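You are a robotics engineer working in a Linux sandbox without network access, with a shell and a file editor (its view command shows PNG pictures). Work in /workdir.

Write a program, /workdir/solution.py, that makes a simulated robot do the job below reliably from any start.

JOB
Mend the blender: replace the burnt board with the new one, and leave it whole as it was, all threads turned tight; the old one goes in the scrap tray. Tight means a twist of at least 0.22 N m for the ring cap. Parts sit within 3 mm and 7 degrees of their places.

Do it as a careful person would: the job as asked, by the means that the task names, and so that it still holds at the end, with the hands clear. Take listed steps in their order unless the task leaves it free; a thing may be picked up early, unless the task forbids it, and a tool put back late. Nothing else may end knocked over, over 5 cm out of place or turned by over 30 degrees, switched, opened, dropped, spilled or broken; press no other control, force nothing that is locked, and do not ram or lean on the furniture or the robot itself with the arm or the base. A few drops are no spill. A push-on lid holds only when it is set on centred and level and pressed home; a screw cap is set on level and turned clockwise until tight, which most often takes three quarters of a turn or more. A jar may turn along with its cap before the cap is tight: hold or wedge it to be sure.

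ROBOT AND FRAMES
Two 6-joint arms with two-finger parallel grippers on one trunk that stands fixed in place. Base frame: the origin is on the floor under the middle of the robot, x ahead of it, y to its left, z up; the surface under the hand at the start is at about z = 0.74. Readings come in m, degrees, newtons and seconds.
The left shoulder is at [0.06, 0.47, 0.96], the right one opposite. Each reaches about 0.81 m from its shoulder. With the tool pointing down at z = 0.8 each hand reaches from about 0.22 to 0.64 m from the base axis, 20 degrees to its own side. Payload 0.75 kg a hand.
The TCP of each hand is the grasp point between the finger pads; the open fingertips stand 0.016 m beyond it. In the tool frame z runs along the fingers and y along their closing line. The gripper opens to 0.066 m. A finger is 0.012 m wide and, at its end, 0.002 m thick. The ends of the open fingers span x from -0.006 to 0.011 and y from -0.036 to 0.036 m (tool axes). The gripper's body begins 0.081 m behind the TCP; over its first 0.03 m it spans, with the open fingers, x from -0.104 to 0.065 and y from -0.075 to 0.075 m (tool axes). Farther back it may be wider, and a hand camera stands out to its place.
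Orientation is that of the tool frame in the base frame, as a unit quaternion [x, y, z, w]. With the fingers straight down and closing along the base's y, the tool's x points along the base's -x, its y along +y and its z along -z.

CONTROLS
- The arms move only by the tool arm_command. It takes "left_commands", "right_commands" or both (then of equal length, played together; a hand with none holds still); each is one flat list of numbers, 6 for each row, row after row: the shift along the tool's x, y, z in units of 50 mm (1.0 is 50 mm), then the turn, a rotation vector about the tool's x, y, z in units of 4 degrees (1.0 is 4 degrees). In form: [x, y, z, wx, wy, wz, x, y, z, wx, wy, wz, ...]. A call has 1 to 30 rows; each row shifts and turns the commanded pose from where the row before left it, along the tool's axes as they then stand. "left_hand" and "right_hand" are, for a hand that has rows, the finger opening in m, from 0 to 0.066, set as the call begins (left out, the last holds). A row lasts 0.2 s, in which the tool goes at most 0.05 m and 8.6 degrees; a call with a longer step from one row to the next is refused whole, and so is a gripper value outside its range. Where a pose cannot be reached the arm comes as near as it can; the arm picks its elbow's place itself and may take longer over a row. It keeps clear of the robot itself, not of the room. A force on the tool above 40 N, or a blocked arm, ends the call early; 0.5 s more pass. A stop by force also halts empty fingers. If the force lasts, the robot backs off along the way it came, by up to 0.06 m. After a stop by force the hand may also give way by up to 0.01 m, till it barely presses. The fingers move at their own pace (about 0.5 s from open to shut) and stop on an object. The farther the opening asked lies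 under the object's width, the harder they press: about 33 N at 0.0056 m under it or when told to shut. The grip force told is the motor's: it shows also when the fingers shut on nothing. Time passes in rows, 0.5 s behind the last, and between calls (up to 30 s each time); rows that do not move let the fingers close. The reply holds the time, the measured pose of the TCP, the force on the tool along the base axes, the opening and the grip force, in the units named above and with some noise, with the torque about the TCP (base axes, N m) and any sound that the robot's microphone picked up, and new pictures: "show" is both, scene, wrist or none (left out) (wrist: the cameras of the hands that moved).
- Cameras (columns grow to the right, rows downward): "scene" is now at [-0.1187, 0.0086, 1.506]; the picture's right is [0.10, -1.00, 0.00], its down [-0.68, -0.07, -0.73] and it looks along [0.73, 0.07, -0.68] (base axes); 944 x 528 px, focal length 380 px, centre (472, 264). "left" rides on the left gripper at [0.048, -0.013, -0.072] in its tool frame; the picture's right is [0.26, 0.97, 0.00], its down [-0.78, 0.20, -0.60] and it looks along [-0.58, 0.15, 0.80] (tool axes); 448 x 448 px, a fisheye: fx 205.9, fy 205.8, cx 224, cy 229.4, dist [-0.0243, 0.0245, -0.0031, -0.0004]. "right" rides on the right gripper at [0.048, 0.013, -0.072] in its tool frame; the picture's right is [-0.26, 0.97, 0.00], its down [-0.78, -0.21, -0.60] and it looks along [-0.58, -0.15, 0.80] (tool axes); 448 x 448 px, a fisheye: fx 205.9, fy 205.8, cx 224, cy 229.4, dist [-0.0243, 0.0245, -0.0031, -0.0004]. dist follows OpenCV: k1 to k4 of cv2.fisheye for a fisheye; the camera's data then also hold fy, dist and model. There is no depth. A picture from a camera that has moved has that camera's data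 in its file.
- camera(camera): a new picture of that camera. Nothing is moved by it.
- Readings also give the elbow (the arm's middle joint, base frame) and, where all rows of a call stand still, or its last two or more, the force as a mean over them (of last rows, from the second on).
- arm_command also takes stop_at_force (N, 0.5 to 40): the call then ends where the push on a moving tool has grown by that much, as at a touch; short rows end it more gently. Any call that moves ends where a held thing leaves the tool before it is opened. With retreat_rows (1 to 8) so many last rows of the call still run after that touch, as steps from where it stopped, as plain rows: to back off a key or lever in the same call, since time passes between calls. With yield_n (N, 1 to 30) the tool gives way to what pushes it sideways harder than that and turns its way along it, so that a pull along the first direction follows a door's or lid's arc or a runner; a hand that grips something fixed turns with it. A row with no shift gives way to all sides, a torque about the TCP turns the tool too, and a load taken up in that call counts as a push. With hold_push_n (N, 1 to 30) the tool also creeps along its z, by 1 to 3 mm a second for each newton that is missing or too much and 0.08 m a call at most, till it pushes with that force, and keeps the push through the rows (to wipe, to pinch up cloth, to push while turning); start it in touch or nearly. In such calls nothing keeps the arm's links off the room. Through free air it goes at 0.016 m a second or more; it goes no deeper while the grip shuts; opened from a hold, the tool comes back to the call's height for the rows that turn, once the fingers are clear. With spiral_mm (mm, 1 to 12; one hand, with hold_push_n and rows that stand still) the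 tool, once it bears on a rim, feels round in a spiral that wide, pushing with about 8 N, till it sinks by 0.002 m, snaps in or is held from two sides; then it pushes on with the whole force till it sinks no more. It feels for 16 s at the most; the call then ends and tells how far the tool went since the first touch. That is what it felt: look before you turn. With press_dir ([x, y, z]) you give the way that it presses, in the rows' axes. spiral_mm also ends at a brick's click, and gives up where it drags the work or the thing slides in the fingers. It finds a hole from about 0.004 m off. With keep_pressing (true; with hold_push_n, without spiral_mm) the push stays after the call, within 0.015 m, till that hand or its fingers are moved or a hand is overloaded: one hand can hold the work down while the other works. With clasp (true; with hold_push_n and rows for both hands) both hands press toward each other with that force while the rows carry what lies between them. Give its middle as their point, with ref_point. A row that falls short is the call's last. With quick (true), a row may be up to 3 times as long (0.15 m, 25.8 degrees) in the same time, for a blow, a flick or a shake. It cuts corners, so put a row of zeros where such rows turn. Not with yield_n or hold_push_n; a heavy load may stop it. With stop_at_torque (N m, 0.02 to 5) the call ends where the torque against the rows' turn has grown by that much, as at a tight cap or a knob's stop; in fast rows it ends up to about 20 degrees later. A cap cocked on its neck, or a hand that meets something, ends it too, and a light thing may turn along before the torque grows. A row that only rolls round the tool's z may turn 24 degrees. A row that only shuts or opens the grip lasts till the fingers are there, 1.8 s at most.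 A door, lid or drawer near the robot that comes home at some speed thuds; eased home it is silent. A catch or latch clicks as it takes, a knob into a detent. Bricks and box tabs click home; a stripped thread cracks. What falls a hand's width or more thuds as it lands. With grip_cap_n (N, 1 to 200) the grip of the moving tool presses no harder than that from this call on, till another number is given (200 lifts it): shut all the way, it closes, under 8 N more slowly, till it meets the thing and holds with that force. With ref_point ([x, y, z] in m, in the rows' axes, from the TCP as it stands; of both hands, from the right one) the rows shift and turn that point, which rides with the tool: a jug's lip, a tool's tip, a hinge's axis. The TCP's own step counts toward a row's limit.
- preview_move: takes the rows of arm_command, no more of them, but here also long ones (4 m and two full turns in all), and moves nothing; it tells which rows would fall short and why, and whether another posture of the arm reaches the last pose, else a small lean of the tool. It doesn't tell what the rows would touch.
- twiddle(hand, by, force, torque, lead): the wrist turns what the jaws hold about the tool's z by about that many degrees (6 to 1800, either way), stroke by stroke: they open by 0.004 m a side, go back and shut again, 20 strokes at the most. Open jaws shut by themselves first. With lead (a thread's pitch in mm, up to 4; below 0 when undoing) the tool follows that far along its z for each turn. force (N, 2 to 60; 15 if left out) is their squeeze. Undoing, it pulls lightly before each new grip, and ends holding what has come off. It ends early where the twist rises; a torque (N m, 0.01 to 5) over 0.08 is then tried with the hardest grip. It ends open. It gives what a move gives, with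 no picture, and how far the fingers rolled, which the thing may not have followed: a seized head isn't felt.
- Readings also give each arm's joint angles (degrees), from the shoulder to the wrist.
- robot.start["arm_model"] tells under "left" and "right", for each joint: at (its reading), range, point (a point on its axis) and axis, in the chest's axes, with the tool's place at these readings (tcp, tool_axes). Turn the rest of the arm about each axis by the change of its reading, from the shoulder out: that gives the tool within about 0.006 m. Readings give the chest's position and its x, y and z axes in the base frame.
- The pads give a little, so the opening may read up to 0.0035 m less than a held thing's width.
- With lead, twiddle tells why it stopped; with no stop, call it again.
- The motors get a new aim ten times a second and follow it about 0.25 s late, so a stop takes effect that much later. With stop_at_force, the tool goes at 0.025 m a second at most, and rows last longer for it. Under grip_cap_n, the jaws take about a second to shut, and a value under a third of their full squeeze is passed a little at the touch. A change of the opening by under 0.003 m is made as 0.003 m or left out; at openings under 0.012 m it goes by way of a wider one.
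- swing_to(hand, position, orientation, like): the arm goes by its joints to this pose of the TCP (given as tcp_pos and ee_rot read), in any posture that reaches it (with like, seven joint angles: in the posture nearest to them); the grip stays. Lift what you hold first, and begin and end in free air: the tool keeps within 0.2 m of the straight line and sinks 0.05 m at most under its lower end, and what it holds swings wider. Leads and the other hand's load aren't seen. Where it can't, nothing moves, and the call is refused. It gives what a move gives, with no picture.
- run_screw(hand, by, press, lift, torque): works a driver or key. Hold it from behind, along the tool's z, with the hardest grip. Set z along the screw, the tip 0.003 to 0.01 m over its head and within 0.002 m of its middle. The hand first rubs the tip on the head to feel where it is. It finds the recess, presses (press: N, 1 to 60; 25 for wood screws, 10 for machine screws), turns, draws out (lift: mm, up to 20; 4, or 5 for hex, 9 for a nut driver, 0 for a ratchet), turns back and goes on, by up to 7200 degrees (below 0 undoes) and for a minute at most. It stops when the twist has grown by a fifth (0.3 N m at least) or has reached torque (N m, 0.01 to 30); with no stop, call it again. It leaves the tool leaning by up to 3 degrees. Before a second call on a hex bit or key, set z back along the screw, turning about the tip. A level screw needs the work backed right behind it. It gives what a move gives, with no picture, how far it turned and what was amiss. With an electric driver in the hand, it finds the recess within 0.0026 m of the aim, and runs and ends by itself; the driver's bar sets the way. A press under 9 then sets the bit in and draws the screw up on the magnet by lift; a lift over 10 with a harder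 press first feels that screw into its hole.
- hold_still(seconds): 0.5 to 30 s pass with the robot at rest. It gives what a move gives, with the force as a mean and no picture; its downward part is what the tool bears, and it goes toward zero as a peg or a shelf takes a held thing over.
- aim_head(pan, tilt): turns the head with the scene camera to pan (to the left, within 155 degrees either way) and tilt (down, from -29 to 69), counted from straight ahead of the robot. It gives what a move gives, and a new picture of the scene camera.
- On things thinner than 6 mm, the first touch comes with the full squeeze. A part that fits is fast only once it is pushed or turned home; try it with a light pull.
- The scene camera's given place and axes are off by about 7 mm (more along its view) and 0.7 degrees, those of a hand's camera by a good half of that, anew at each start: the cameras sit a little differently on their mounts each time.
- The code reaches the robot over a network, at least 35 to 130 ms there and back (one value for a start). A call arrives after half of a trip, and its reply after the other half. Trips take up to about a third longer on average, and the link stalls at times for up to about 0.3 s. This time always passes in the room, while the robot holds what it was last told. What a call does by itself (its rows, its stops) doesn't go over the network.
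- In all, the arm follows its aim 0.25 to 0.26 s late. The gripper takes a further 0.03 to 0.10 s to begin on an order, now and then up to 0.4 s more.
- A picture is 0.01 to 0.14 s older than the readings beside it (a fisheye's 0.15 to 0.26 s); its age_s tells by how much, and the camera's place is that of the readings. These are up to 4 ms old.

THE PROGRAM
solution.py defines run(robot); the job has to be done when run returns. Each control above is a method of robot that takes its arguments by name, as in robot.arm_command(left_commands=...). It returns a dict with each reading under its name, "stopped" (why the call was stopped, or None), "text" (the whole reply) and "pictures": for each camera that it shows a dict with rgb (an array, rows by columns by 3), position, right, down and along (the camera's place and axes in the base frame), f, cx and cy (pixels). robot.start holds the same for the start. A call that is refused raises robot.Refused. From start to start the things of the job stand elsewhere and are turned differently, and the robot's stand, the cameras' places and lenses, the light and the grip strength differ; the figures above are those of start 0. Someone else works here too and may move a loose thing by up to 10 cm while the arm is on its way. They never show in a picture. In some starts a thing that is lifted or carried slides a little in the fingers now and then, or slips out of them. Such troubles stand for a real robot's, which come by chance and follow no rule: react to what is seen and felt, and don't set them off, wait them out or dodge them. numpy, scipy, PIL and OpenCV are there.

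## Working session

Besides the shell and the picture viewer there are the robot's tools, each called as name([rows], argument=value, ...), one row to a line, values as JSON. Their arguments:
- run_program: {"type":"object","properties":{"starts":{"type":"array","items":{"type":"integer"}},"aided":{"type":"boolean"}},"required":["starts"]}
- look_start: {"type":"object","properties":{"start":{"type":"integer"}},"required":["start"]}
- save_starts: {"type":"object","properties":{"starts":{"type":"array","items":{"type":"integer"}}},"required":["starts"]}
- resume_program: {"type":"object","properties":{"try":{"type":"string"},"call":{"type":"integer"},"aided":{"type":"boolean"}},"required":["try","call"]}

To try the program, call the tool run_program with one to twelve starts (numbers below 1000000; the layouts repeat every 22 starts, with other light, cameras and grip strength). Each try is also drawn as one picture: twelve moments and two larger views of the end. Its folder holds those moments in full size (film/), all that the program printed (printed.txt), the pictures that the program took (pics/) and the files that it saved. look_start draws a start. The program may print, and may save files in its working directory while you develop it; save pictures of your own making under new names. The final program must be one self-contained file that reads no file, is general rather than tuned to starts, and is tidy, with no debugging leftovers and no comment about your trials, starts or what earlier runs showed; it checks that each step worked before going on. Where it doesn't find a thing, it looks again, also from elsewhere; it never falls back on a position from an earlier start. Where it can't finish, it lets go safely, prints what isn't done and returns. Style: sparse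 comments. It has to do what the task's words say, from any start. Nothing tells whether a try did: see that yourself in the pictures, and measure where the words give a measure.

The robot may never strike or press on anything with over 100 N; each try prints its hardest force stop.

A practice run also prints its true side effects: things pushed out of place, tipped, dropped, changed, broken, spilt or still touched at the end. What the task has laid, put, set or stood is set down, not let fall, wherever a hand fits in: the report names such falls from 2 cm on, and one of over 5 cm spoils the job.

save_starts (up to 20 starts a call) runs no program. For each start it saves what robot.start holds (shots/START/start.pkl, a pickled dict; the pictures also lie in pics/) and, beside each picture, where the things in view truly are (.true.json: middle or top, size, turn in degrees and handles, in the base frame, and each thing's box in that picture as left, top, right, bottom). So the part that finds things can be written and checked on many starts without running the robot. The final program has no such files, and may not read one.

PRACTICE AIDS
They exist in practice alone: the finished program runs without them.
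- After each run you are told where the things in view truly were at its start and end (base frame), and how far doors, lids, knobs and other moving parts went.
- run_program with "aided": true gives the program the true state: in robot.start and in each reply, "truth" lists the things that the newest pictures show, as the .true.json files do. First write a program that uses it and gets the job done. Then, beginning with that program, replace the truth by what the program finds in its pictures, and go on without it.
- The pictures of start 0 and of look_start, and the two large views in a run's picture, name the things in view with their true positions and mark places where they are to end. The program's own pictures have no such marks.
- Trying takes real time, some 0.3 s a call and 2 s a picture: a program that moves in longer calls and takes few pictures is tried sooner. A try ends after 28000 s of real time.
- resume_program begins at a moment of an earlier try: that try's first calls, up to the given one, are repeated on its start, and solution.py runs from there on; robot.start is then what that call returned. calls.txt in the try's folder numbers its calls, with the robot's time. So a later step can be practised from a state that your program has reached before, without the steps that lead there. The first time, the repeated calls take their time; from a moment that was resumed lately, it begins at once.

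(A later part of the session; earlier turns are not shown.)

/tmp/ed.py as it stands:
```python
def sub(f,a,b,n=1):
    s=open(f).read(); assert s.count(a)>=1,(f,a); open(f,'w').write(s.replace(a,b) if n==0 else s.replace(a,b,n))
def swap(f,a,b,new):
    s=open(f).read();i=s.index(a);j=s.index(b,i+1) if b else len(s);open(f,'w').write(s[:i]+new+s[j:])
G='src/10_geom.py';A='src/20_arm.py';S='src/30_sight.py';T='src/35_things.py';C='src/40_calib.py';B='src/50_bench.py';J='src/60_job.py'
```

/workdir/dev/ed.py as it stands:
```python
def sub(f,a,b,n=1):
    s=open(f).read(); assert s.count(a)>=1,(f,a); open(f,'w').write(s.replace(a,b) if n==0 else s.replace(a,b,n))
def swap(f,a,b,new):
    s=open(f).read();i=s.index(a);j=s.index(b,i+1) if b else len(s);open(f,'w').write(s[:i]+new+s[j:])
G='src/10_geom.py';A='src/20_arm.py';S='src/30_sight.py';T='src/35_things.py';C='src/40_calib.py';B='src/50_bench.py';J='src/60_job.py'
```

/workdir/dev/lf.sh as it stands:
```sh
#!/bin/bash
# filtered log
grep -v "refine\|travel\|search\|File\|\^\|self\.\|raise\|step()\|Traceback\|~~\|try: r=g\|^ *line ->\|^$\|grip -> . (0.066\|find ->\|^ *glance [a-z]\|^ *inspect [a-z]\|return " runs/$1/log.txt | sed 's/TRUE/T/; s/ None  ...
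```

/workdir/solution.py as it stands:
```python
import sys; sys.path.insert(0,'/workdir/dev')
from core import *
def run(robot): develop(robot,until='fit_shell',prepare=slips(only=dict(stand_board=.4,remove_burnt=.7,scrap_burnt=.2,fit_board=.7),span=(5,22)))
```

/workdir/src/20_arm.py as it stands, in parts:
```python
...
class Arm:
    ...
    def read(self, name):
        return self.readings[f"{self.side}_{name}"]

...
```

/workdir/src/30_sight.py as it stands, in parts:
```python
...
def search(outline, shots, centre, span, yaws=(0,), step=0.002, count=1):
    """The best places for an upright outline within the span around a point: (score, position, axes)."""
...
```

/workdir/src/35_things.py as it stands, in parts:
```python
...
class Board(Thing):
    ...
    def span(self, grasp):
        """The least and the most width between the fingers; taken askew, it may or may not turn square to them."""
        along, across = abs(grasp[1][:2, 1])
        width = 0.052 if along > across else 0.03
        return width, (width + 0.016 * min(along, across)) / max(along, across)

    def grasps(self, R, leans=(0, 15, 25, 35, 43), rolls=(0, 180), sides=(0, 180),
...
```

```bash
cd /workdir && bash dev/lf.sh 086_start267 | awk '/CHECKPOINT scrap_burnt/{f=1} /CHECKPOINT fit_board/{f=0} f' | grep -v "settle\|relax\|resync\|steer\|nudge\|pic \|tray" | cut -c1-165 | head -50;  bash dev/lf.sh 086_start262 | awk '/CHECKPOINT scrap_burnt/{f=1} f' | grep  "inspect" | cut -c1-165 | head -10; ls runs/086_start262/ | grep -i "inspect-burnt" | head -8
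```

```text
== CHECKPOINT scrap_burnt call 500 t 998.0 real 361 cpu 26
find burnt board
  inspect -> False burnt board (514.8 175.5 899.3)[yaw 3.8 z [-89.5  -0.2   0.5]] T [0.374, 0.242, 0.745] yaw -137.0 tilt 90 z [0.74, 0.75]
  inspect -> True burnt board (374.9 245.8 740.3)[yaw 134.2 z [  0.  -0. -90.]] T [0.374, 0.242, 0.745] yaw -137.0 tilt 90 z [0.74, 0.75]
take burnt board (374.9 245.8 740.3)[yaw 134.2 z [  0.  -0. -90.]] T [0.374, 0.242, 0.745] yaw -137.0 tilt 90 z [0.74, 0.75]
  grip -> l (np.float64(0.048),) 0.0479 0.1N
  glance -> burnt board (374.5 245.9 740.7)[yaw 134.1 z [ -0.1  -0.  -89.9]] T [0.374, 0.242, 0.745] yaw -137.0 tilt 90 z [0.74, 0.75]
  lower (388.1 231.8 755.8)
  lower -> (-0.1)
  grip -> l (0,) 0.0289 33.2N
take -> burnt board (374.5 245.9 740.7)[yaw 134.1 z [ -0.1  -0.  -89.9]] T [0.375, 0.241, 0.745] yaw -137.0 tilt 90 z [0.74, 0.75]
put burnt board grasp (-17.1 0.3 -4.0)
  check_hold burnt board grasp (-17.1 0.3 -4.0)
  check_hold ->  burnt board (435.6 37.4 798.7)[yaw -139.9 z [ -1.3  -3.9 -85.8]] T [0.433, 0.033, 0.802] yaw -50.0 tilt 90 z [0.797, 0.807] grasp (-16.5 -0.1 -2.7)
  lower (445.9 52.6 755.0)
  lower -> (1.7)
  let_go burnt board grasp (-16.5 -0.1 -2.7)
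    grip -> l (0.044899999999999995,) 0.0441 0.2N
  let_go -> burnt board (430.0 40.0 740.8)[yaw -140.0 z [  0.   0. -90.]] T [0.429, 0.033, 0.745] yaw -50.0 tilt 90 z [0.74, 0.75]
put -> burnt board (430.0 40.0 740.8)[yaw -140.0 z [  0.   0. -90.]] T [0.429, 0.033, 0.745] yaw -50.0 tilt 90 z [0.74, 0.75]
find burnt board
  inspect -> False burnt board (430.0 40.0 740.8)[yaw -140.0 z [  0.   0. -90.]] T [0.527, 0.036, 0.745] yaw -52.0 tilt 90 z [0.74, 0.75]
  inspect -> False burnt board (430.0 36.0 745.0)[yaw -144.0 z [ 0.  0. 90.]] T [0.527, 0.036, 0.745] yaw -52.0 tilt 90 z [0.74, 0.75]
  inspect -> True burnt board (528.9 41.4 740.1)[yaw -141.6 z [ -0.  -0. -90.]] T [0.527, 0.036, 0.745] yaw -52.0 tilt 90 z [0.74, 0.75]
find burnt board
  inspect -> True burnt board (530.4 42.4 740.2)[yaw -141.2 z [ -0.  -0. -90.]] T [0.527, 0.036, 0.745] yaw -52.0 tilt 90 z [0.74, 0.75]
take burnt board (530.4 42.4 740.2)[yaw -141.2 z [ -0.  -0. -90.]] T [0.527, 0.036, 0.745] yaw -52.0 tilt 90 z [0.74, 0.75]
  glance -> burnt board (529.8 42.7 740.5)[yaw -140.8 z [  0.1  -0.2 -89.8]] T [0.527, 0.036, 0.745] yaw -52.0 tilt 90 z [0.74, 0.75]
  lower (530.2 42.4 757.3)
  lower -> (1.1)
  grip -> l (0,) 0.0350 33.2N
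core.Trouble: the fingers have not got the burnt board
grip -> l (0.051000000000000004,) 0.0509 0.0N
find burnt board
  inspect -> True burnt board (525.3 37.6 741.1)[yaw -141.1 z [ -0.  -0. -90.]] T [0.522, 0.032, 0.745] yaw -52.0 tilt 90 z [0.74, 0.75]
take burnt board (525.3 37.6 741.1)[yaw -141.1 z [ -0.  -0. -90.]] T [0.522, 0.032, 0.745] yaw -52.0 tilt 90 z [0.74, 0.75]
  glance -> burnt board (524.5 38.5 741.8)[yaw -140.8 z [  0.1  -0.1 -89.9]] T [0.522, 0.032, 0.745] yaw -52.0 tilt 90 z [0.74, 0.75]
  lower (524.9 38.1 758.5)
  lower -> (0.1)
  grip -> l (0,) 0.0350 33.5N
core.Trouble: the fingers have not got the burnt board
grip -> l (0.051000000000000004,) 0.0509 0.1N
find burnt board
  inspect -> True burnt board (520.9 30.7 740.6)[yaw -140.5 z [  0.  -0. -90.]] T [0.518, 0.025, 0.745] yaw -52.0 tilt 90 z [0.74, 0.75]
find burnt board
  inspect -> True burnt board (518.9 29.9 741.2)[yaw -141.5 z [ -0.  -0. -90.]] T [0.518, 0.025, 0.745] yaw -52.0 tilt 90 z [0.74, 0.75]
take burnt board (518.9 29.9 741.2)[yaw -141.5 z [ -0.  -0. -90.]] T [0.518, 0.025, 0.745] yaw -52.0 tilt 90 z [0.74, 0.75]
  grip -> r (np.float64(0.048),) 0.0479 0.1N
  glance -> burnt board (518.7 29.8 741.5)[yaw -141.4 z [ -0.2   0.  -89.8]] T [0.518, 0.025, 0.745] yaw -52.0 tilt 90 z [0.74, 0.75]
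  lower (528.3 37.5 758.7)
  inspect -> True scrap tray (419.1 -282.6 779.1)[yaw 1.3 z [ 0.4 -0.6 89.3]] T [0.41, -0.28, 0.757] yaw -90.0 tilt 0 z [0.74, 0.775]
  inspect -> False burnt board (313.0 -5.2 745.0)[yaw 10.3 z [-70.6 -12.  -15. ]] T [0.374, -0.045, 0.766] yaw 174.0 tilt 180 z [0.74, 0.792]
  inspect -> False burnt board (498.0 102.0 745.0)[yaw -84.0 z [ 0.  0. 90.]] T [0.374, -0.045, 0.766] yaw 174.0 tilt 180 z [0.74, 0.792]
  inspect -> False burnt board (430.0 238.0 745.0)[yaw -12.0 z [ 0.  0. 90.]] T [0.374, -0.045, 0.766] yaw 174.0 tilt 180 z [0.74, 0.792]
  inspect -> False burnt board (378.0 -40.0 745.0)[yaw 84.0 z [ 0.  0. 90.]] T [0.374, -0.045, 0.766] yaw 174.0 tilt 180 z [0.74, 0.792]
  inspect -> False burnt board (478.0 -84.0 745.0)[yaw 0.0 z [ 0.  0. 90.]] T [0.374, -0.045, 0.766] yaw 174.0 tilt 180 z [0.74, 0.792]
  inspect -> False burnt board (414.0 242.0 745.0)[yaw 0.0 z [ 0.  0. 90.]] T [0.374, -0.045, 0.766] yaw 174.0 tilt 180 z [0.74, 0.792]
  inspect -> False burnt board (520.0 -114.0 745.0)[yaw -84.0 z [ 0.  0. 90.]] T [0.374, -0.045, 0.766] yaw 174.0 tilt 180 z [0.74, 0.792]
  inspect -> True scrap tray (419.2 -282.5 779.3)[yaw 1.4 z [ 0.6 -0.8 89. ]] T [0.41, -0.28, 0.757] yaw -90.0 tilt 0 z [0.74, 0.775]
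  inspect -> False burnt board (313.0 -5.2 745.0)[yaw 10.3 z [-70.6 -12.  -15. ]] T [0.374, -0.045, 0.766] yaw 174.0 tilt 180 z [0.74, 0.792]
p057_left_inspect-burnt.pkl
p058_left_inspect-burnt.pkl
p059_left_inspect-burnt.pkl
p060_left_inspect-burnt.pkl
p061_left_inspect-burnt.pkl
p062_left_inspect-burnt.pkl
p087_right_inspect-burnt.pkl
p088_right_inspect-burnt.pkl
```

```bash
cd /workdir && python - <<'EOF'
import glob,re
for f in sorted(glob.glob('runs/0[78]*/log.txt')):
    L=open(f).read().splitlines();cur=None
    for l in L:
        s=l.strip()
        if s.startswith('take ') and 'board' in s and not s.startswith('take ->'): cur=[s[5:10],re.search(r'z \[(.*?)\]',s).group(1).split()[-1]]
        elif cur and s.startswith('grip ->') and '(0,)' not in s: cur.append('open '+s.split()[-2])
        elif cur and s.startswith('lower ->'): cur.append(s[9:])
        elif cur and s.startswith('grip ->') and '(0,)' in s:
            w=float(s.split()[-2])
            if float(cur[1])<-60 or abs(w-.0288)>.001: print(f.split('/')[1],*cur,w)
            cur=None
EOF
```

```text
074_start11 burnt -85.5 open 0.0480 (0.5) 0.0249
074_start19 burnt -87.1 open 0.0481 (-0.4) 0.0289
074_start4 burnt -89.1 open 0.0479 (1.3) 0.0288
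074_start4 burnt -87.5 open 0.0479 (0.9) 0.0249
074_start44 new b 87.7 open 0.0659 (0.7) 0.0511
074_start44 burnt -88.4 open 0.0479 (0.9) 0.0248
074_start45 burnt -87.9 open 0.0480 (2.3) 0.0288
074_start46 burnt -87.5 open 0.0480 (0.0) 0.0288
074_start47 new b 86.4 open 0.0660 (-2.0) 0.051
074_start47 burnt -88.1 open 0.0480 (-0.2) 0.0289
074_start49 burnt -88.5 open 0.0479 (0.8) 0.029
074_start51 burnt -87.9 open 0.0480 (0.8) 0.025
074_start53 burnt -86.6 open 0.0479 (0.7) 0.0248
074_start56 burnt -87.9 open 0.0479 (0.5) 0.0289
074_start61 burnt -89.7 open 0.0479 (1.2) 0.029
075_start111 burnt -87.2 open 0.0481 (3.3) 0.025
075_start113 new b 86.7 open 0.0659 (-1.7) 0.0508
075_start113 burnt -87.4 open 0.0481 (0.2) 0.0288
075_start117 burnt -88.3 open 0.0481 (2.2) 0.0289
075_start119 burnt -86.9 open 0.0480 (0.4) 0.0251
075_start121 burnt -86.8 open 0.0480 (-0.1) 0.0288
075_start122 burnt -88.8 open 0.0479 (1.9) 0.0247
075_start123 burnt -87.9 open 0.0481 (0.8) 0.0288
075_start124 new b 85.8 open 0.0660 (-1.2) 0.051
075_start124 burnt -89. open 0.0480 (0.9) 0.0289
075_start126 burnt -88.1 open 0.0480 (0.8) 0.0289
075_start127 burnt -89.5 open 0.0476 (0.3) 0.0289
075_start128 burnt -86.5 open 0.0480 (0.8) 0.0248
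075_start45 burnt -87.4 open 0.0480 (1.2) 0.0288
076_start119 new b -86.8 open 0.0660 (3.4) 0.0353
076_start119 new b -88.2 open 0.0484 (1.5) 0.0288
076_start119 new b -89.4 open 0.0477 (0.6) 0.0288
077_start132 new b 87.5 open 0.0660 (-0.6) 0.0512
077_start132 burnt -90. open 0.0480 (0.3) 0.0288
077_start134 burnt -90. open 0.0479 (0.6) 0.0248
077_start135 new b 86.7 open 0.0660 (0.5) 0.0512
077_start135 burnt -90. open 0.0476 (0.8) 0.0247
077_start136 burnt -90. open 0.0476 (0.8) 0.0288
077_start140 burnt -90. open 0.0480 (0.5) 0.0288
077_start141 burnt -90. open 0.0480 (0.9) 0.0288
077_start142 burnt -90. open 0.0479 (0.3) 0.029
077_start143 burnt -90. open 0.0480 (-0.1) 0.0288
077_start146 new b 85.4 open 0.0660 (-1.5) 0.051
077_start146 burnt -90. open 0.0480 (0.7) 0.0288
077_start151 burnt -90. open 0.0480 (0.5) 0.0288
078_start148 burnt -90. open 0.0657 (0.9) 0.0509
078_start148 burnt -90. open 0.0475 (1.0) 0.0289
079_start149 burnt -90. open 0.0549 (1.3) 0.0249
079_start149 burnt -90. open 0.0476 (1.1) 0.0289
080_start154 new b 87.4 open 0.0659 (-0.8) 0.051
080_start154 burnt -90. open 0.0480 (0.9) 0.0288
080_start155 burnt -90. open 0.0480 (1.4) 0.0248
080_start157 new b 85.9 open 0.0661 (-1.7) 0.0511
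080_start157 burnt -90. open 0.0479 (0.4) 0.0248
080_start158 burnt -90. open 0.0479 (1.2) 0.0287
080_start159 burnt -90. open 0.0480 (0.6) 0.0288
080_start160 burnt -89.9 open 0.0658 (0.5) 0.0241
080_start160 burnt -90. open 0.0480 (0.6) 0.029
080_start161 new b 86.3 open 0.0660 (-1.7) 0.056
080_start161 burnt -90. open 0.0480 (0.9) 0.0288
080_start163 burnt -90. open 0.0480 (0.1) 0.0288
080_start166 burnt -90. open 0.0478 (0.9) 0.0289
080_start167 burnt -90. open 0.0481 (1.4) 0.0289
080_start169 burnt -90. open 0.0480 (1.0) 0.0288
080_start171 burnt -90. open 0.0476 (0.7) 0.0289
081_start176 new b 87.4 open 0.0661 (-0.3) 0.0509
081_start176 burnt -90. open 0.0479 (0.8) 0.0289
081_start177 burnt -90. open 0.0480 (1.5) 0.0288
081_start178 burnt -90. open 0.0481 (0.4) 0.0287
081_start179 new b 87. open 0.0660 (-1.8) 0.0512
081_start179 burnt -90. open 0.0480 (0.7) 0.0288
081_start180 burnt -90. open 0.0479 (0.2) 0.0269
081_start181 burnt -90. open 0.0480 (0.3) 0.0288
081_start183 burnt -90. open 0.0479 (0.8) 0.0288
081_start184 burnt -90. open 0.0479 (0.9) 0.0287
081_start184 burnt -90. open 0.0479 (-0.1) 0.0289
081_start184 burnt -90. open 0.0479 (0.9) 0.0289
081_start186 burnt -90. open 0.0479 (0.2) 0.0289
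081_start188 burnt -89.9 open 0.0477 (0.9) 0.0248
081_start192 burnt -90. open 0.0481 (0.8) 0.0289
081_start192 burnt -90. open 0.0481 (0.9) 0.025
081_start193 burnt -90. open 0.0476 (1.0) 0.0288
083_start217 burnt -90. open 0.0479 (0.3) 0.0289
083_start220 new b 87.2 open 0.0659 (0.9) 0.0509
083_start220 new b 87.4 open 0.0659 (0.2) 0.0509
083_start220 burnt -90. open 0.0480 (0.6) 0.0288
083_start221 burnt 86.5 open 0.0479 (0.6) 0.0
083_start221 burnt 89. open 0.0479 (-0.0) 0.0
083_start222 burnt -90. open 0.0481 (0.8) 0.0248
083_start222 new b 86.5 open 0.0481 (0.5) 0.0
083_start222 new b 83.4 open 0.0481 (3.0) 0.0
083_start222 new b 84.1 open 0.0476 (3.4) 0.0
083_start222 new b 88.4 open 0.0481 (-0.0) 0.0
083_start223 new b 86.2 open 0.0660 (-1.2) 0.051
083_start223 burnt -90. open 0.0480 (1.3) 0.0286
083_start223 burnt -90. open 0.0480 (1.5) 0.0286
083_start223 burnt -90. open 0.0480 (1.6) 0.0249
083_start226 burnt -90. open 0.0549 (0.2) 0.0
083_start226 burnt -90. open 0.0479 (0.5) 0.0287
083_start226 new b 86.1 open 0.0479 (4.0) 0.0
083_start227 burnt -90. open 0.0480 (1.0) 0.0288
083_start229 burnt -90. open 0.0481 (1.3) 0.0289
083_start229 burnt -90. open 0.0479 (1.0) 0.0289
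083_start229 burnt -90. open 0.0479 (0.4) 0.0289
083_start232 burnt -89.9 open 0.0478 (0.9) 0.0288
083_start237 burnt -90. open 0.0480 (0.4) 0.0286
083_start237 burnt -90. open 0.0475 (-0.3) 0.029
083_start237 new b 64. open 0.0660 (-0.9) 0.051
083_start240 burnt -90. open 0.0480 (0.8) 0.0248
083_start241 new b 86.9 open 0.0659 (0.8) 0.0512
084_start242 new b 86.1 open 0.0659 (-1.1) 0.0086
084_start243 burnt -90. open 0.0479 (1.3) 0.0248
084_start244 burnt -89.9 open 0.0480 (0.7) 0.0286
084_start245 new b 86.2 open 0.0660 (-0.8) 0.0512
084_start245 burnt -90. open 0.0480 (-0.4) 0.0288
084_start251 burnt -90. open 0.0481 (-0.3) 0.029
084_start254 burnt -89.9 open 0.0478 (0.6) 0.0289
084_start255 burnt -90. open 0.0481 (1.2) 0.0289
084_start255 burnt -90. open 0.0481 (1.7) 0.0289
084_start258 new b -90. open 0.0479 (-0.1) 0.0289
084_start258 new b -90. open 0.0479 (1.8) 0.0289
084_start259 burnt -90. open 0.0476 (0.6) 0.0289
084_start259 new b -0.3 open 0.0476 (-0.5) 0.0
084_start259 new b 47.5 open 0.0655 (0.1) 0.0512
085_start242 new b 88.7 open 0.0659 (0.6) 0.0515
085_start242 new b -0.2 open 0.0480 (0.8) 0.0
085_start262 burnt -90. open 0.0659 (2.8) 0.0349
085_start264 new b 87.7 open 0.0659 (0.7) 0.051
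085_start264 new b 88. open 0.0659 (0.5) 0.0513
085_start265 burnt 0.3 open 0.0479 (0.1) 0.0068
085_start265 burnt 0.6 open 0.0479 (0.2) 0.0061
085_start265 burnt 0.8 open 0.0479 (-0.2) 0.0068
085_start265 burnt 1. open 0.0479 (1.0) 0.0068
085_start265 burnt 1.1 open 0.0479 (0.9) 0.0065
085_start265 burnt 1.2 open 0.0479 (-0.6) 0.0065
085_start267 new b 85.7 open 0.0661 (0.0) 0.0509
085_start267 burnt 0.4 open 0.0479 (-0.5) 0.0065
085_start267 burnt 0.8 open 0.0479 (0.9) 0.0065
085_start267 burnt 0.4 open 0.0475 (0.7) 0.0065
085_start267 burnt 0.5 open 0.0479 (-0.2) 0.0065
085_start267 burnt 0.9 open 0.0479 (-0.7) 0.0065
085_start267 burnt 1.3 open 0.0479 (0.8) 0.0065
085_start268 burnt -90. open 0.0480 (0.3) 0.029
085_start268 burnt -89.9 open 0.0480 (0.8) 0.025
085_start268 new b -0.9 open 0.0480 (0.9) 0.0
085_start278 new b 86.8 open 0.0660 (0.4) 0.0512
085_start278 new b 86.2 open 0.0660 (-0.6) 0.0512
085_start278 burnt -90. open 0.0479 (1.1) 0.0287
085_start278 new b 81.5 open 0.0660 (1.5) 0.0512
085_start289 new b 86.9 open 0.0659 (0.6) 0.0512
085_start289 new b -90. open 0.0480 (0.3) 0.0288
085_start289 new b -90. open 0.0477 (1.2) 0.0288
085_start289 burnt -90. open 0.0477 (0.4) 0.0288
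085_start289 burnt -90. open 0.0480 (-0.5) 0.0288
085_start289 burnt -90. open 0.0476 (1.4) 0.0287
085_start289 new b -90. open 0.0480 (1.2) 0.0287
085_start289 new b -90. open 0.0480 (1.1) 0.0287
085_start300 new b 85.8 open 0.0660 (-0.8) 0.0512
085_start300 burnt -90. open 0.0480 (1.1) 0.0288
085_start300 new b -90. open 0.0479 (-0.1) 0.0288
085_start300 new b -90. open 0.0479 (0.9) 0.0286
085_start300 new b -90. open 0.0477 (1.9) 0.0288
086_start265 burnt 0.3 open 0.0479 (-2.6) 0.0068
086_start265 burnt -90. open 0.0479 (0.4) 0.0289
086_start265 burnt -90. open 0.0479 (1.2) 0.0289
086_start267 new b 86.6 open 0.0661 (-1.2) 0.0509
086_start267 burnt 0.5 open 0.0479 (-0.3) 0.0065
086_start267 burnt -90. open 0.0479 (-0.1) 0.0289
086_start267 burnt -90. open 0.0657 (1.1) 0.035
086_start267 burnt -90. open 0.0661 (0.1) 0.035
086_start267 burnt -90. open 0.0479 (1.0) 0.0289
086_start289 new b 87.3 open 0.0659 (-0.5) 0.0512
086_start289 burnt 0.4 open 0.0480 (0.6) 0.0069
086_start289 burnt -90. open 0.0480 (0.1) 0.0288
086_start289 burnt -90. open 0.0480 (1.0) 0.0288
086_start289 new b -0.8 open 0.0480 (-1.9) 0.0
```

```bash
cd /workdir && python - <<'EOF'
import sys;sys.path.insert(0,'dev')
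from ed import *
sub(T,'''        """The least and the most width between the fingers; taken askew, it may or may not turn square to them."""
        along, across = abs(grasp[1][:2, 1])
        width = 0.052 if along > across else 0.03
        return width, (width + 0.016 * min(along, across)) / max(along, across)
''','''        """The least and the most width between the fingers, which may hold it askew or by its parts."""
        along, across = abs(grasp[1][:2, 1])
        width = 0.052 if along > across else 0.03
        return 0.03 if grasp[1][2, 2] > 0 else width, (width + 0.016 * min(along, across)) / max(along, across)
''')
EOF
cat dev/build.py; python dev/build.py; awk 'length>120' solution.py | wc -l; wc -l solution.py; sed -n 1,130p solution.py
```

```text
import glob,re
s='\n\n'.join(open(f).read().strip('\n')+'\n' for f in sorted(glob.glob('/workdir/src/*.py')))
s=re.sub(r'^ *log\(.*\n','',s,flags=re.M)
s=re.sub(r'\n{4,}','\n\n\n',s)
open('/workdir/solution.py','w').write(s);compile(s,'solution.py','exec');print(s.count('\n'),'lines; longest',max(map(len,s.splitlines())))
1792 lines; longest 120
0
1792 solution.py
"""Mends the blender: opens it, swaps the burnt board for the new one and closes it again.

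Poses are pairs (position, axes) in the base frame, in metres; angles are degrees unless they are joint angles.
"""
from contextlib import suppress
from functools import partial
from itertools import combinations, dropwhile, product, takewhile

import cv2
import numpy as np
from scipy.optimize import least_squares, lsq_linear
from scipy.spatial import ConvexHull, KDTree
from scipy.spatial.transform import Rotation

EX, EY, EZ = np.eye(3)
FLAT = np.array([1.0, 1.0, 0.0])
DOWN = np.diag([-1.0, 1.0, -1.0])
TABLE = 0.74


class Trouble(Exception):
    """A step could not be done."""


def turn(vector):
    return Rotation.from_rotvec(vector).as_matrix()


def about(axis, degrees):
    return turn(np.asarray(axis) * np.radians(degrees))


def rotvec(R):
    return Rotation.from_matrix(R).as_rotvec()


def norm(v):
    return np.linalg.norm(v, axis=-1)


def unit(v):
    return v / (norm(v)[..., None] + 1e-12)


def bearing(v):
    return np.degrees(np.arctan2(v[1], v[0]))


def heading(degrees):
    return about(EZ, degrees)[:, 0]


def wrap(degrees, period=360):
    return (degrees + period / 2) % period - period / 2


def level(R):
    return about(EZ, bearing(R[:, 0]))


def attitude(axis):
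    """How far an axis is tipped from straight up, to the nearest right angle."""
    return 90 * round(np.arccos(axis[2].clip(-1, 1)) / (np.pi / 2))


def at_height(p, z):
    return np.array([p[0], p[1], z])


def leaning(azimuth, lean, roll=0):
    """Tool axes with the fingers leaning from straight down toward the azimuth."""
    return about(EZ, azimuth) @ about(EY, -lean) @ DOWN @ about(EZ, roll)


def between(start, end, step, angle):
    """Poses on the straight way from one pose to another."""
    spin = rotvec(end[1] @ start[1].T)
    n = int(np.ceil(max(norm(end[0] - start[0]) / step, np.degrees(norm(spin)) / angle, 1)))
    return [(start[0] + (end[0] - start[0]) * t, turn(spin * t) @ start[1]) for t in np.arange(1, n + 1) / n]


def spaced(a, b, step):
    return np.linspace(a, b, int(np.abs(b - a).max() / step) + 2)


def lattice(*axes):
    return np.array(list(product(*axes)), float)


def balls(points, radius):
    return np.c_[points, np.full(len(points), radius)]


def outside(planes, points):
    """How far the points lie outside a convex solid, at the least."""
    return (points @ planes[:, :3].T + planes[:, 3]).max(1)


# Arm kinematics: joint places in the upright zero posture, from the shoulder.
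SHOULDER = {"left": np.array([0.06, 0.47, 0.96]), "right": np.array([0.06, -0.47, 0.96])}
HANDED = {"left": -1.0, "right": 1.0}
ELBOW, FOREARM, HAND = np.array([0.0596, 0, 0.3]), 0.3, 0.1997
LINKS = np.array([[0, 0, 0], ELBOW, [0, 0, 0], [0, 0, FOREARM], [0, 0, 0], [0, 0, HAND]])
LIMITS = np.radians([[-172, -101, 14, -172, -102, -172], [172, 69, 175, 172, 123, 172]])
EASY = np.radians([0, 0, 90, 0, 60, 0])

# Hand geometry in tool axes; a finger has its pad at y = 0.
FINGER = np.vstack([lattice((-0.002, 0.009), (0, 0.002), [0.0165]), lattice((-0.016, 0.018), (0, 0.02), [-0.025]),
                    lattice((-0.028, 0.023), (0, 0.044), (-0.045, -0.081))])
SOLIDS = [
    np.vstack([lattice((-0.032, 0.032), (-0.075, 0.075), (-0.081, -0.125)), lattice([0.045], [0], (-0.081, -0.125))]),
    lattice((-0.108, -0.03), (-0.028, 0.028), (-0.081, -0.15)),
    lattice((0.03, 0.066), (-0.03, 0.03), (-0.062, -0.1)),
    lattice((-0.04, 0.04), (-0.04, 0.04), (-0.125, -0.23)),
]
FINGER_PLANES, *SOLID_PLANES = [ConvexHull(corners).equations for corners in [FINGER] + SOLIDS]
PAD, OPEN = np.array([0.0036, 0, 0.0115]), 0.066


def fingers(width):
    return [(FINGER + EY * width / 2) * [1, side, 1] for side in (1, -1)]


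def headroom(p, R):
    """How much lower the gripper's body may come over the table."""
    return p[2] + (np.vstack(SOLIDS) @ R[2]).min() - TABLE - 0.008


def chain(side, q):
    """Tool position, tool axes, joint places and joint axes at the joint angles q."""
```

```bash
cd /workdir && cat src/30_sight.py src/40_calib.py; grep -n "log\b\|log(\|traceback\|open(" solution.py; python -m pyflakes solution.py 2>&1 | head
```

```text
class Shot:
    """A picture; one from a hand camera follows that arm's calibration."""

    def __init__(self, picture, arm=None):
        self.lens, self.arm = picture, arm
        self.image = picture["rgb"].astype(np.float32)
        self.mask = np.ones(self.image.shape[:2], np.uint8)
        if arm:
            self.q, self.width = arm.joints(), arm.read("grip_width")
            self.cover_hand()

    def cover_hand(self):
        v, u = np.indices(self.mask.shape)
        self.mask = np.uint8((np.hypot(u - self.lens["cx"], v - self.lens["cy"]) < 220) & (v < 400))
        for corners in fingers(self.width):
            corners = np.maximum(corners, [-1, -1, -0.06])
            points = np.vstack([np.linspace(a, b, 6) for a, b in combinations(corners, 2)])
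            uv = self.pixels((points - self.arm.eye[0]) @ self.arm.eye[1])
            cv2.fillConvexPoly(self.mask, cv2.convexHull(np.int32(uv.round())), 0)
        self.mask = cv2.erode(self.mask, np.ones((5, 5)))

    def camera(self):
        if not self.arm:
            return np.array(self.lens["position"]), np.array([self.lens[k] for k in ("right", "down", "along")]).T
        p, R = self.arm.pose(self.q)
        return p + R @ self.arm.eye[0], R @ self.arm.eye[1]

    def bend(self, angle):
        return angle * np.polyval(np.r_[self.lens["dist"][::-1], 1], angle**2) if self.arm else np.tan(angle)

    def pixels(self, local):
        off = np.hypot(local[..., 0], local[..., 1]) + 1e-12
        scale = self.lens["f"] * self.bend(np.minimum(np.arctan2(off, local[..., 2]), 1.5)) / off
        return local[..., :2] * scale[..., None] + [self.lens["cx"], self.lens["cy"]]

    def rays(self, uv):
        flat, angles = (uv - [self.lens["cx"], self.lens["cy"]]) / self.lens["f"], np.linspace(0, 1.4, 500)
        angle = np.interp(norm(flat), self.bend(angles), angles)
        return np.c_[unit(flat) * np.sin(angle)[:, None], np.cos(angle)]

    def project(self, points):
        c, C = self.camera()
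        return self.pixels((points - c) @ C)

    def sample(self, uv, image=None):
        return cv2.remap(self.image if image is None else image, np.float32(uv), None, cv2.INTER_LINEAR)

    def shows(self, uv):
        return self.sample(uv.reshape(len(uv), -1, 2), self.mask).reshape(uv.shape[:-1]) > 0


# Colour weights. An outline's rows hold a point, its tangent and the colour that rises toward the tangent's left.
LIGHT, PALE = np.array([0.33, 0.34, 0.33]), np.array([0.5, -1, 0.5])
BLUE, RED, GOLD = np.array([-0.5, -0.5, 1]), np.array([1, -0.5, -0.5]), np.array([1, -0.4, -0.6])
GREEN, YELLOW = np.array([-0.3, 0.8, -0.6]), np.array([0.3, 0.7, -0.6])
MIRRORED = np.array([1, 1, -1, -1, -1, 1, 1, 1, 1])


def edge(a, b, colour, count):
    a, b = np.array(a, float), np.array(b, float)
    points = a + (b - a) * ((np.arange(count) + 0.5) / count)[:, None]
    return np.hstack([points, np.tile(np.r_[unit(b - a), colour], (count, 1))])


def oblong(x, y, z, colour, spacing, centre=(0, 0), corner=0.002):
    u, v, sides = x / 2, y / 2, []
    for sign, ends in product((1, -1), (([u, corner - v], [u, v - corner]), ([u - corner, v], [corner - u, v]))):
        a, b = [np.r_[np.multiply(end, sign) + centre, z] for end in ends]
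        sides.append(edge(a, b, colour, max(1, round(norm(b - a) / spacing))))
    return np.vstack(sides)


def circle(radius, z, colour, count):
    a = np.linspace(0, 2 * np.pi, count, endpoint=False)
    cos, sin, one = np.cos(a), np.sin(a), np.ones(count)
    return np.c_[radius * cos, radius * sin, z * one, -sin, cos, 0 * one, np.outer(one, colour)]


def silhouette(corners, colour, eye):
    """The edges that bound a convex solid as seen from a point."""
    rays = Rotation.align_vectors([-EZ], [corners.mean(0) - eye])[0].apply(corners - eye)
    corners = corners[ConvexHull(rays[:, :2] / -rays[:, 2:]).vertices]
    return np.vstack([edge(a, b, colour, int(norm(b - a) / 0.003)) for a, b in zip(corners, np.roll(corners, -1, 0))])


def placed(outline, p, R):
    return np.hstack([outline[:, :3] @ R.T + p, outline[:, 3:6] @ R.T, outline[:, 6:]])


def trace(project, outline):
    """Where an outline lies in a picture, and the normals there."""
    uv = project(outline[:, :3])
    tangent = unit(project(outline[:, :3] + 1e-4 * outline[:, 3:6]) - uv)
    return uv, tangent[:, ::-1] * [1, -1]


def nearest_edges(shot, uv, normal, colour, reach):
    """The picture's edges of the right colour sense near the given points, and their strengths."""
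    steps = np.arange(-reach - 1.5, reach + 1.6, 0.5)
    line = uv[:, None] + steps[:, None] * normal[:, None]
    profile = sum(shot.sample(line + k * normal[:, None, ::-1] * [1, -1]) for k in (-1, 0, 1)) / 3
    profile = np.einsum("ijk,ik->ij", profile, colour)
    slope, steps = profile[:, 3:] - profile[:, :-3], steps[:-3] + 0.75
    before, middle, after = slope[:, :-2], slope[:, 1:-1], slope[:, 2:]
    worth = ((middle > before) & (middle >= after)) * middle.clip(0)**0.5 * np.exp(-(steps[1:-1] / reach)**2)
    best = np.arange(len(uv)), worth.argmax(1)
    a, b, c = before[best], middle[best], after[best]
    offset = steps[1:-1][best[1]] + 0.25 * (a - c) / np.minimum(a - 2 * b + c, -1e-6)
    return uv + offset.clip(-reach - 1, reach + 1)[:, None] * normal, b * (worth.max(1) > 0)


def search(outline, shots, centre, span, yaws=(0,), step=0.002, count=1):
    """The best places for an upright outline within the span around a point: (score, position, axes)."""
    n, pad = np.int32(np.broadcast_to(span, 2) / step), int(norm(outline[:, :2]).max() / step) + 2
    grid = np.stack(np.meshgrid(*[np.arange(-k - pad, k + pad + 1) * step for k in n], [0], indexing="ij"), -1)[:, :, 0]
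    kinds, kind = np.unique(outline[:, [2, 6, 7, 8]].round(4), axis=0, return_inverse=True)
    fields = []
    for height, *colour in kinds:
        total, views = 0, 0.5
        for shot in shots:
            uv = shot.project(grid + centre + EZ * height)
            flat = cv2.GaussianBlur(shot.sample(uv, cv2.blur(shot.image @ np.float32(colour), (2, 2))), (0, 0), 1)
            slope, shown = np.dstack(np.gradient(flat)), shot.shows(uv)[..., None]
            total, views = total + shown * slope / (norm(slope)[..., None] + 3), views + shown
        fields.append(np.float32(total / views))
    scores = np.zeros((len(yaws), *(2 * n + 1)), np.float32)
    for score, yaw in zip(scores, yaws):
        for row, k in zip(placed(outline, 0, about(EZ, yaw)), kind.ravel()):
            i, j = np.int32((row[:2] / step).round()) + pad
            part = fields[k][i:i + score.shape[0], j:j + score.shape[1]]
            score += part[..., 1] * np.float32(row[3]) - part[..., 0] * np.float32(row[4])
    best, found = scores.max(0) / len(outline), []
    for _ in range(count):
        i, j = np.unravel_index(best.argmax(), best.shape)
        found.append((best[i, j], grid[i + pad, j + pad] + centre, about(EZ, yaws[scores[:, i, j].argmax()])))
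        best[max(i - pad, 0):i + pad, max(j - pad, 0):j + pad] = -1
    return found


def refine(outline, shots, p, R, spread, reaches=(8, 5, 3, 2, 2)):
    """Fits an outline's pose, loose by the spread (m and degrees, its own axes); also tells how much of it was seen."""
    spread, x = np.r_[spread[:3], np.radians(spread[3:]), 0.3] + 1e-6, np.zeros(7)
    eyes = [(shot.camera()[0] - p) @ R for shot in shots]
    faces = [outline(eye) if callable(outline) else outline if eye[2] > 0 else outline * MIRRORED for eye in eyes]

    def pose(x):
        return p + R @ x[:3], R @ turn(x[3:6])

    def misfit(x):
        at, axes = pose(x)
        gaps = [((shot.project(points @ axes.T + at) - uv) * normal).sum(1) for shot, points, uv, normal in seen]
        return np.concatenate(gaps) + x[6]

    for reach in reaches:
        seen, shown = [], 0
        for shot, face in zip(shots, faces):
            uv, normal = trace(shot.project, placed(face, *pose(x)))
            found, strength = nearest_edges(shot, uv, normal, face[:, 6:], reach)
            good = shot.shows(uv) & (strength > 4)
            seen.append((shot, face[good, :3], found[good], normal[good]))
            shown += shot.shows(uv).sum()
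        for _ in range(3):
            gaps = misfit(x)
            J = np.array([misfit(x + d) - gaps for d in np.diag(spread * 1e-3)]) * 1e3
            weight = 1 / (1 + (gaps / (0.3 * reach))**2)
            x = x - spread * np.linalg.solve((J * weight) @ J.T + np.eye(7), (J * weight) @ gaps + x / spread)
    return (abs(misfit(x)) < 1).sum() / max(shown, 0.6 * len(faces[0])), *pose(x)


def best_fit(outline, shots, guesses, spread, **options):
    return max((refine(outline, shots, p, R, spread, **options) for p, R in guesses), key=lambda fit: fit[0])


def finger_outline(width):
    """The edges of the fingertips that a hand camera sees, in tool axes."""
    a, b, dark = np.array([0.0086, width / 2, 0.0163]), np.array([-0.0013, width / 2, 0.0163]), [0.5, -1, 0]
    inner, outer, c = np.array([-0.345, 0.093, -1]), np.array([0.203, 0.436, -1]), a + EY * 0.0016
    one = np.vstack([edge(a - EX * 0.0012, b + EX * 0.0012, dark, 6),
                     edge(b + inner * 0.002, b + inner * 0.03, dark, 9),
                     edge(c + outer * 0.022, c + outer * 0.002, dark, 9)])
    return np.vstack([one, one * [1, -1, 1, -1, 1, -1, 1, 1, 1]])


def find_fingers(arm, shots):
    """Shifts the hand camera to where the fingers appear as they do in the pictures."""
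    shifts = lattice(*[np.arange(-0.014, 0.0141, step) for step in (0.001, 0.001, 0.002)])
    score = np.zeros(len(shifts))
    for shot in shots[:8]:
        outline = finger_outline(shot.width)
        _, normal = trace(lambda P: shot.pixels((P - arm.eye[0]) @ arm.eye[1]), outline)
        uv = shot.pixels((outline[:, :3] - arm.eye[0] - shifts[:, None]) @ arm.eye[1])
        dark = cv2.GaussianBlur(shot.image @ np.float32(outline[0, 6:]), (0, 0), 1.2)
        score += np.tanh((shot.sample(uv + 2 * normal, dark) - shot.sample(uv - 2 * normal, dark)) / 20).mean(1)
    arm.eye = arm.eye[0] + shifts[score.argmax()], arm.eye[1]
    for shot in shots:
        shot.cover_hand()


def matched_rays(shots):
    """Features seen in two pictures: the pictures' numbers and the rays in camera axes."""
    sift, found, pairs, rays = cv2.SIFT_create(contrastThreshold=0.012, nOctaveLayers=4), [], [], []
    for shot in shots:
        keys, marks = sift.detectAndCompute(cv2.cvtColor(shot.lens["rgb"], cv2.COLOR_RGB2GRAY), shot.mask)
        found.append((np.array([key.pt for key in keys]) - 0.25, np.sqrt(marks / marks.sum(1, keepdims=True))))
    for i, j in combinations(range(len(shots)), 2):
        alike = found[i][1] @ found[j][1].T
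        other, (second, best) = alike.argmax(1), np.partition(alike, -2, axis=1)[:, -2:].T
        good = (alike.argmax(0)[other] == np.arange(len(other))) & (1 - best < 0.6 * (1 - second))
        good &= norm(found[i][0] - found[j][0][other]) > 6
        if good.sum() >= 6:
            pairs += [(i, j)] * good.sum()
            rays.append(np.stack([shots[i].rays(found[i][0][good]), shots[j].rays(found[j][0][other[good]])], 1))
    if len(pairs) < 200:
        raise Trouble("the hand camera sees too little to calibrate the arm")
    return np.array(pairs), np.vstack(rays)


def calibrate(arm, shots):
    """Fits joint offsets and camera mount so that the pictures agree; returns points seen in them."""
    find_fingers(arm, shots)
    pairs, rays = matched_rays(shots)
    outlines = [finger_outline(shot.width) for shot in shots]
    eye, spread = arm.eye, np.r_[0.012, 0.012, 0.07, 0.07, 0.07, [0.003] * 3, [0.008] * 3, 0.3, 0.01]

    def crossings():
        """By how many pixels matched rays miss each other, where they meet, and whether that is well defined."""
        c, C = map(np.array, zip(*[shot.camera() for shot in shots]))
        c, w = c[pairs], np.einsum("nkij,nkj->nki", C[pairs], rays)
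        across, normal = np.cross((c[:, 1] - c[:, 0])[:, None], w), np.cross(w[:, 0], w[:, 1])
        depth = (across[:, ::-1] * normal[:, None]).sum(2) / norm(normal)[:, None]**2
        gaps = (across[:, 0] * w[:, 1]).sum(1) / norm(norm(across)) * shots[0].lens["f"]
        sure = (norm(normal) > 0.25) & (depth.min(1) > 0.05) & (depth.max(1) < 0.6)
        return gaps, (c + w * depth[..., None]).mean(1), sure

    def in_hand(points):
        return shots[0].pixels((points - arm.eye[0]) @ arm.eye[1])

    def misfit(x):
        arm.offset[1:], arm.eye, arm.shift[2] = x[:5], (eye[0] + x[5:8], turn(x[8:11]) @ eye[1]), x[12]
        gaps, cloud, _ = crossings()
        return np.r_[gaps, (cloud[on_table, 2] - TABLE) / 0.003, ((in_hand(points) - seen) * normals).sum(1) + x[11],
                     0.5 * x / spread]

    x, on_table = np.r_[arm.offset[1:], np.zeros(7), arm.shift[2]], []
    for scale, band in ((6, 0), (2, 0.025), (1, 0.008), (0.6, 0.005), (0.5, 0)):
        rows = []
        for shot, outline in zip(shots, outlines):
            uv, normal = trace(in_hand, outline)
            uv, strength = nearest_edges(shot, uv, normal, outline[:, 6:], min(scale + 1.5, 4))
            rows.append(np.hstack([outline[:, :3], uv, normal])[strength > 8])
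        points, seen, normals = np.hsplit(np.vstack(rows), [3, 5])
        x = least_squares(misfit, x, loss="cauchy", f_scale=scale, x_scale=spread, max_nfev=25).x
        agree = abs(misfit(x)[:len(pairs)]) < 3 * scale
        pairs, rays = pairs[agree], rays[agree]
        _, cloud, sure = crossings()
        on_table = np.flatnonzero(sure & (abs(cloud[:, 2] - TABLE) < band))
        on_table = on_table[np.unique((cloud[on_table, :2] / 0.025).round(), axis=0, return_index=True)[1]]
    if len(pairs) < 250:
        raise Trouble(f"the {arm.side} arm could not be calibrated")
    return cloud[sure]


787:        if abs(np.diff(np.log(self.face(shots) @ LIGHT + 5))).mean() > 0.07:
946:    hue = np.diff(np.log([shot.sample(u, cv2.blur(shot.image, (3, 3))) + 5 for shot, u in zip(shots, uv)]), axis=-1)
python3.13: No module named pyflakes
```

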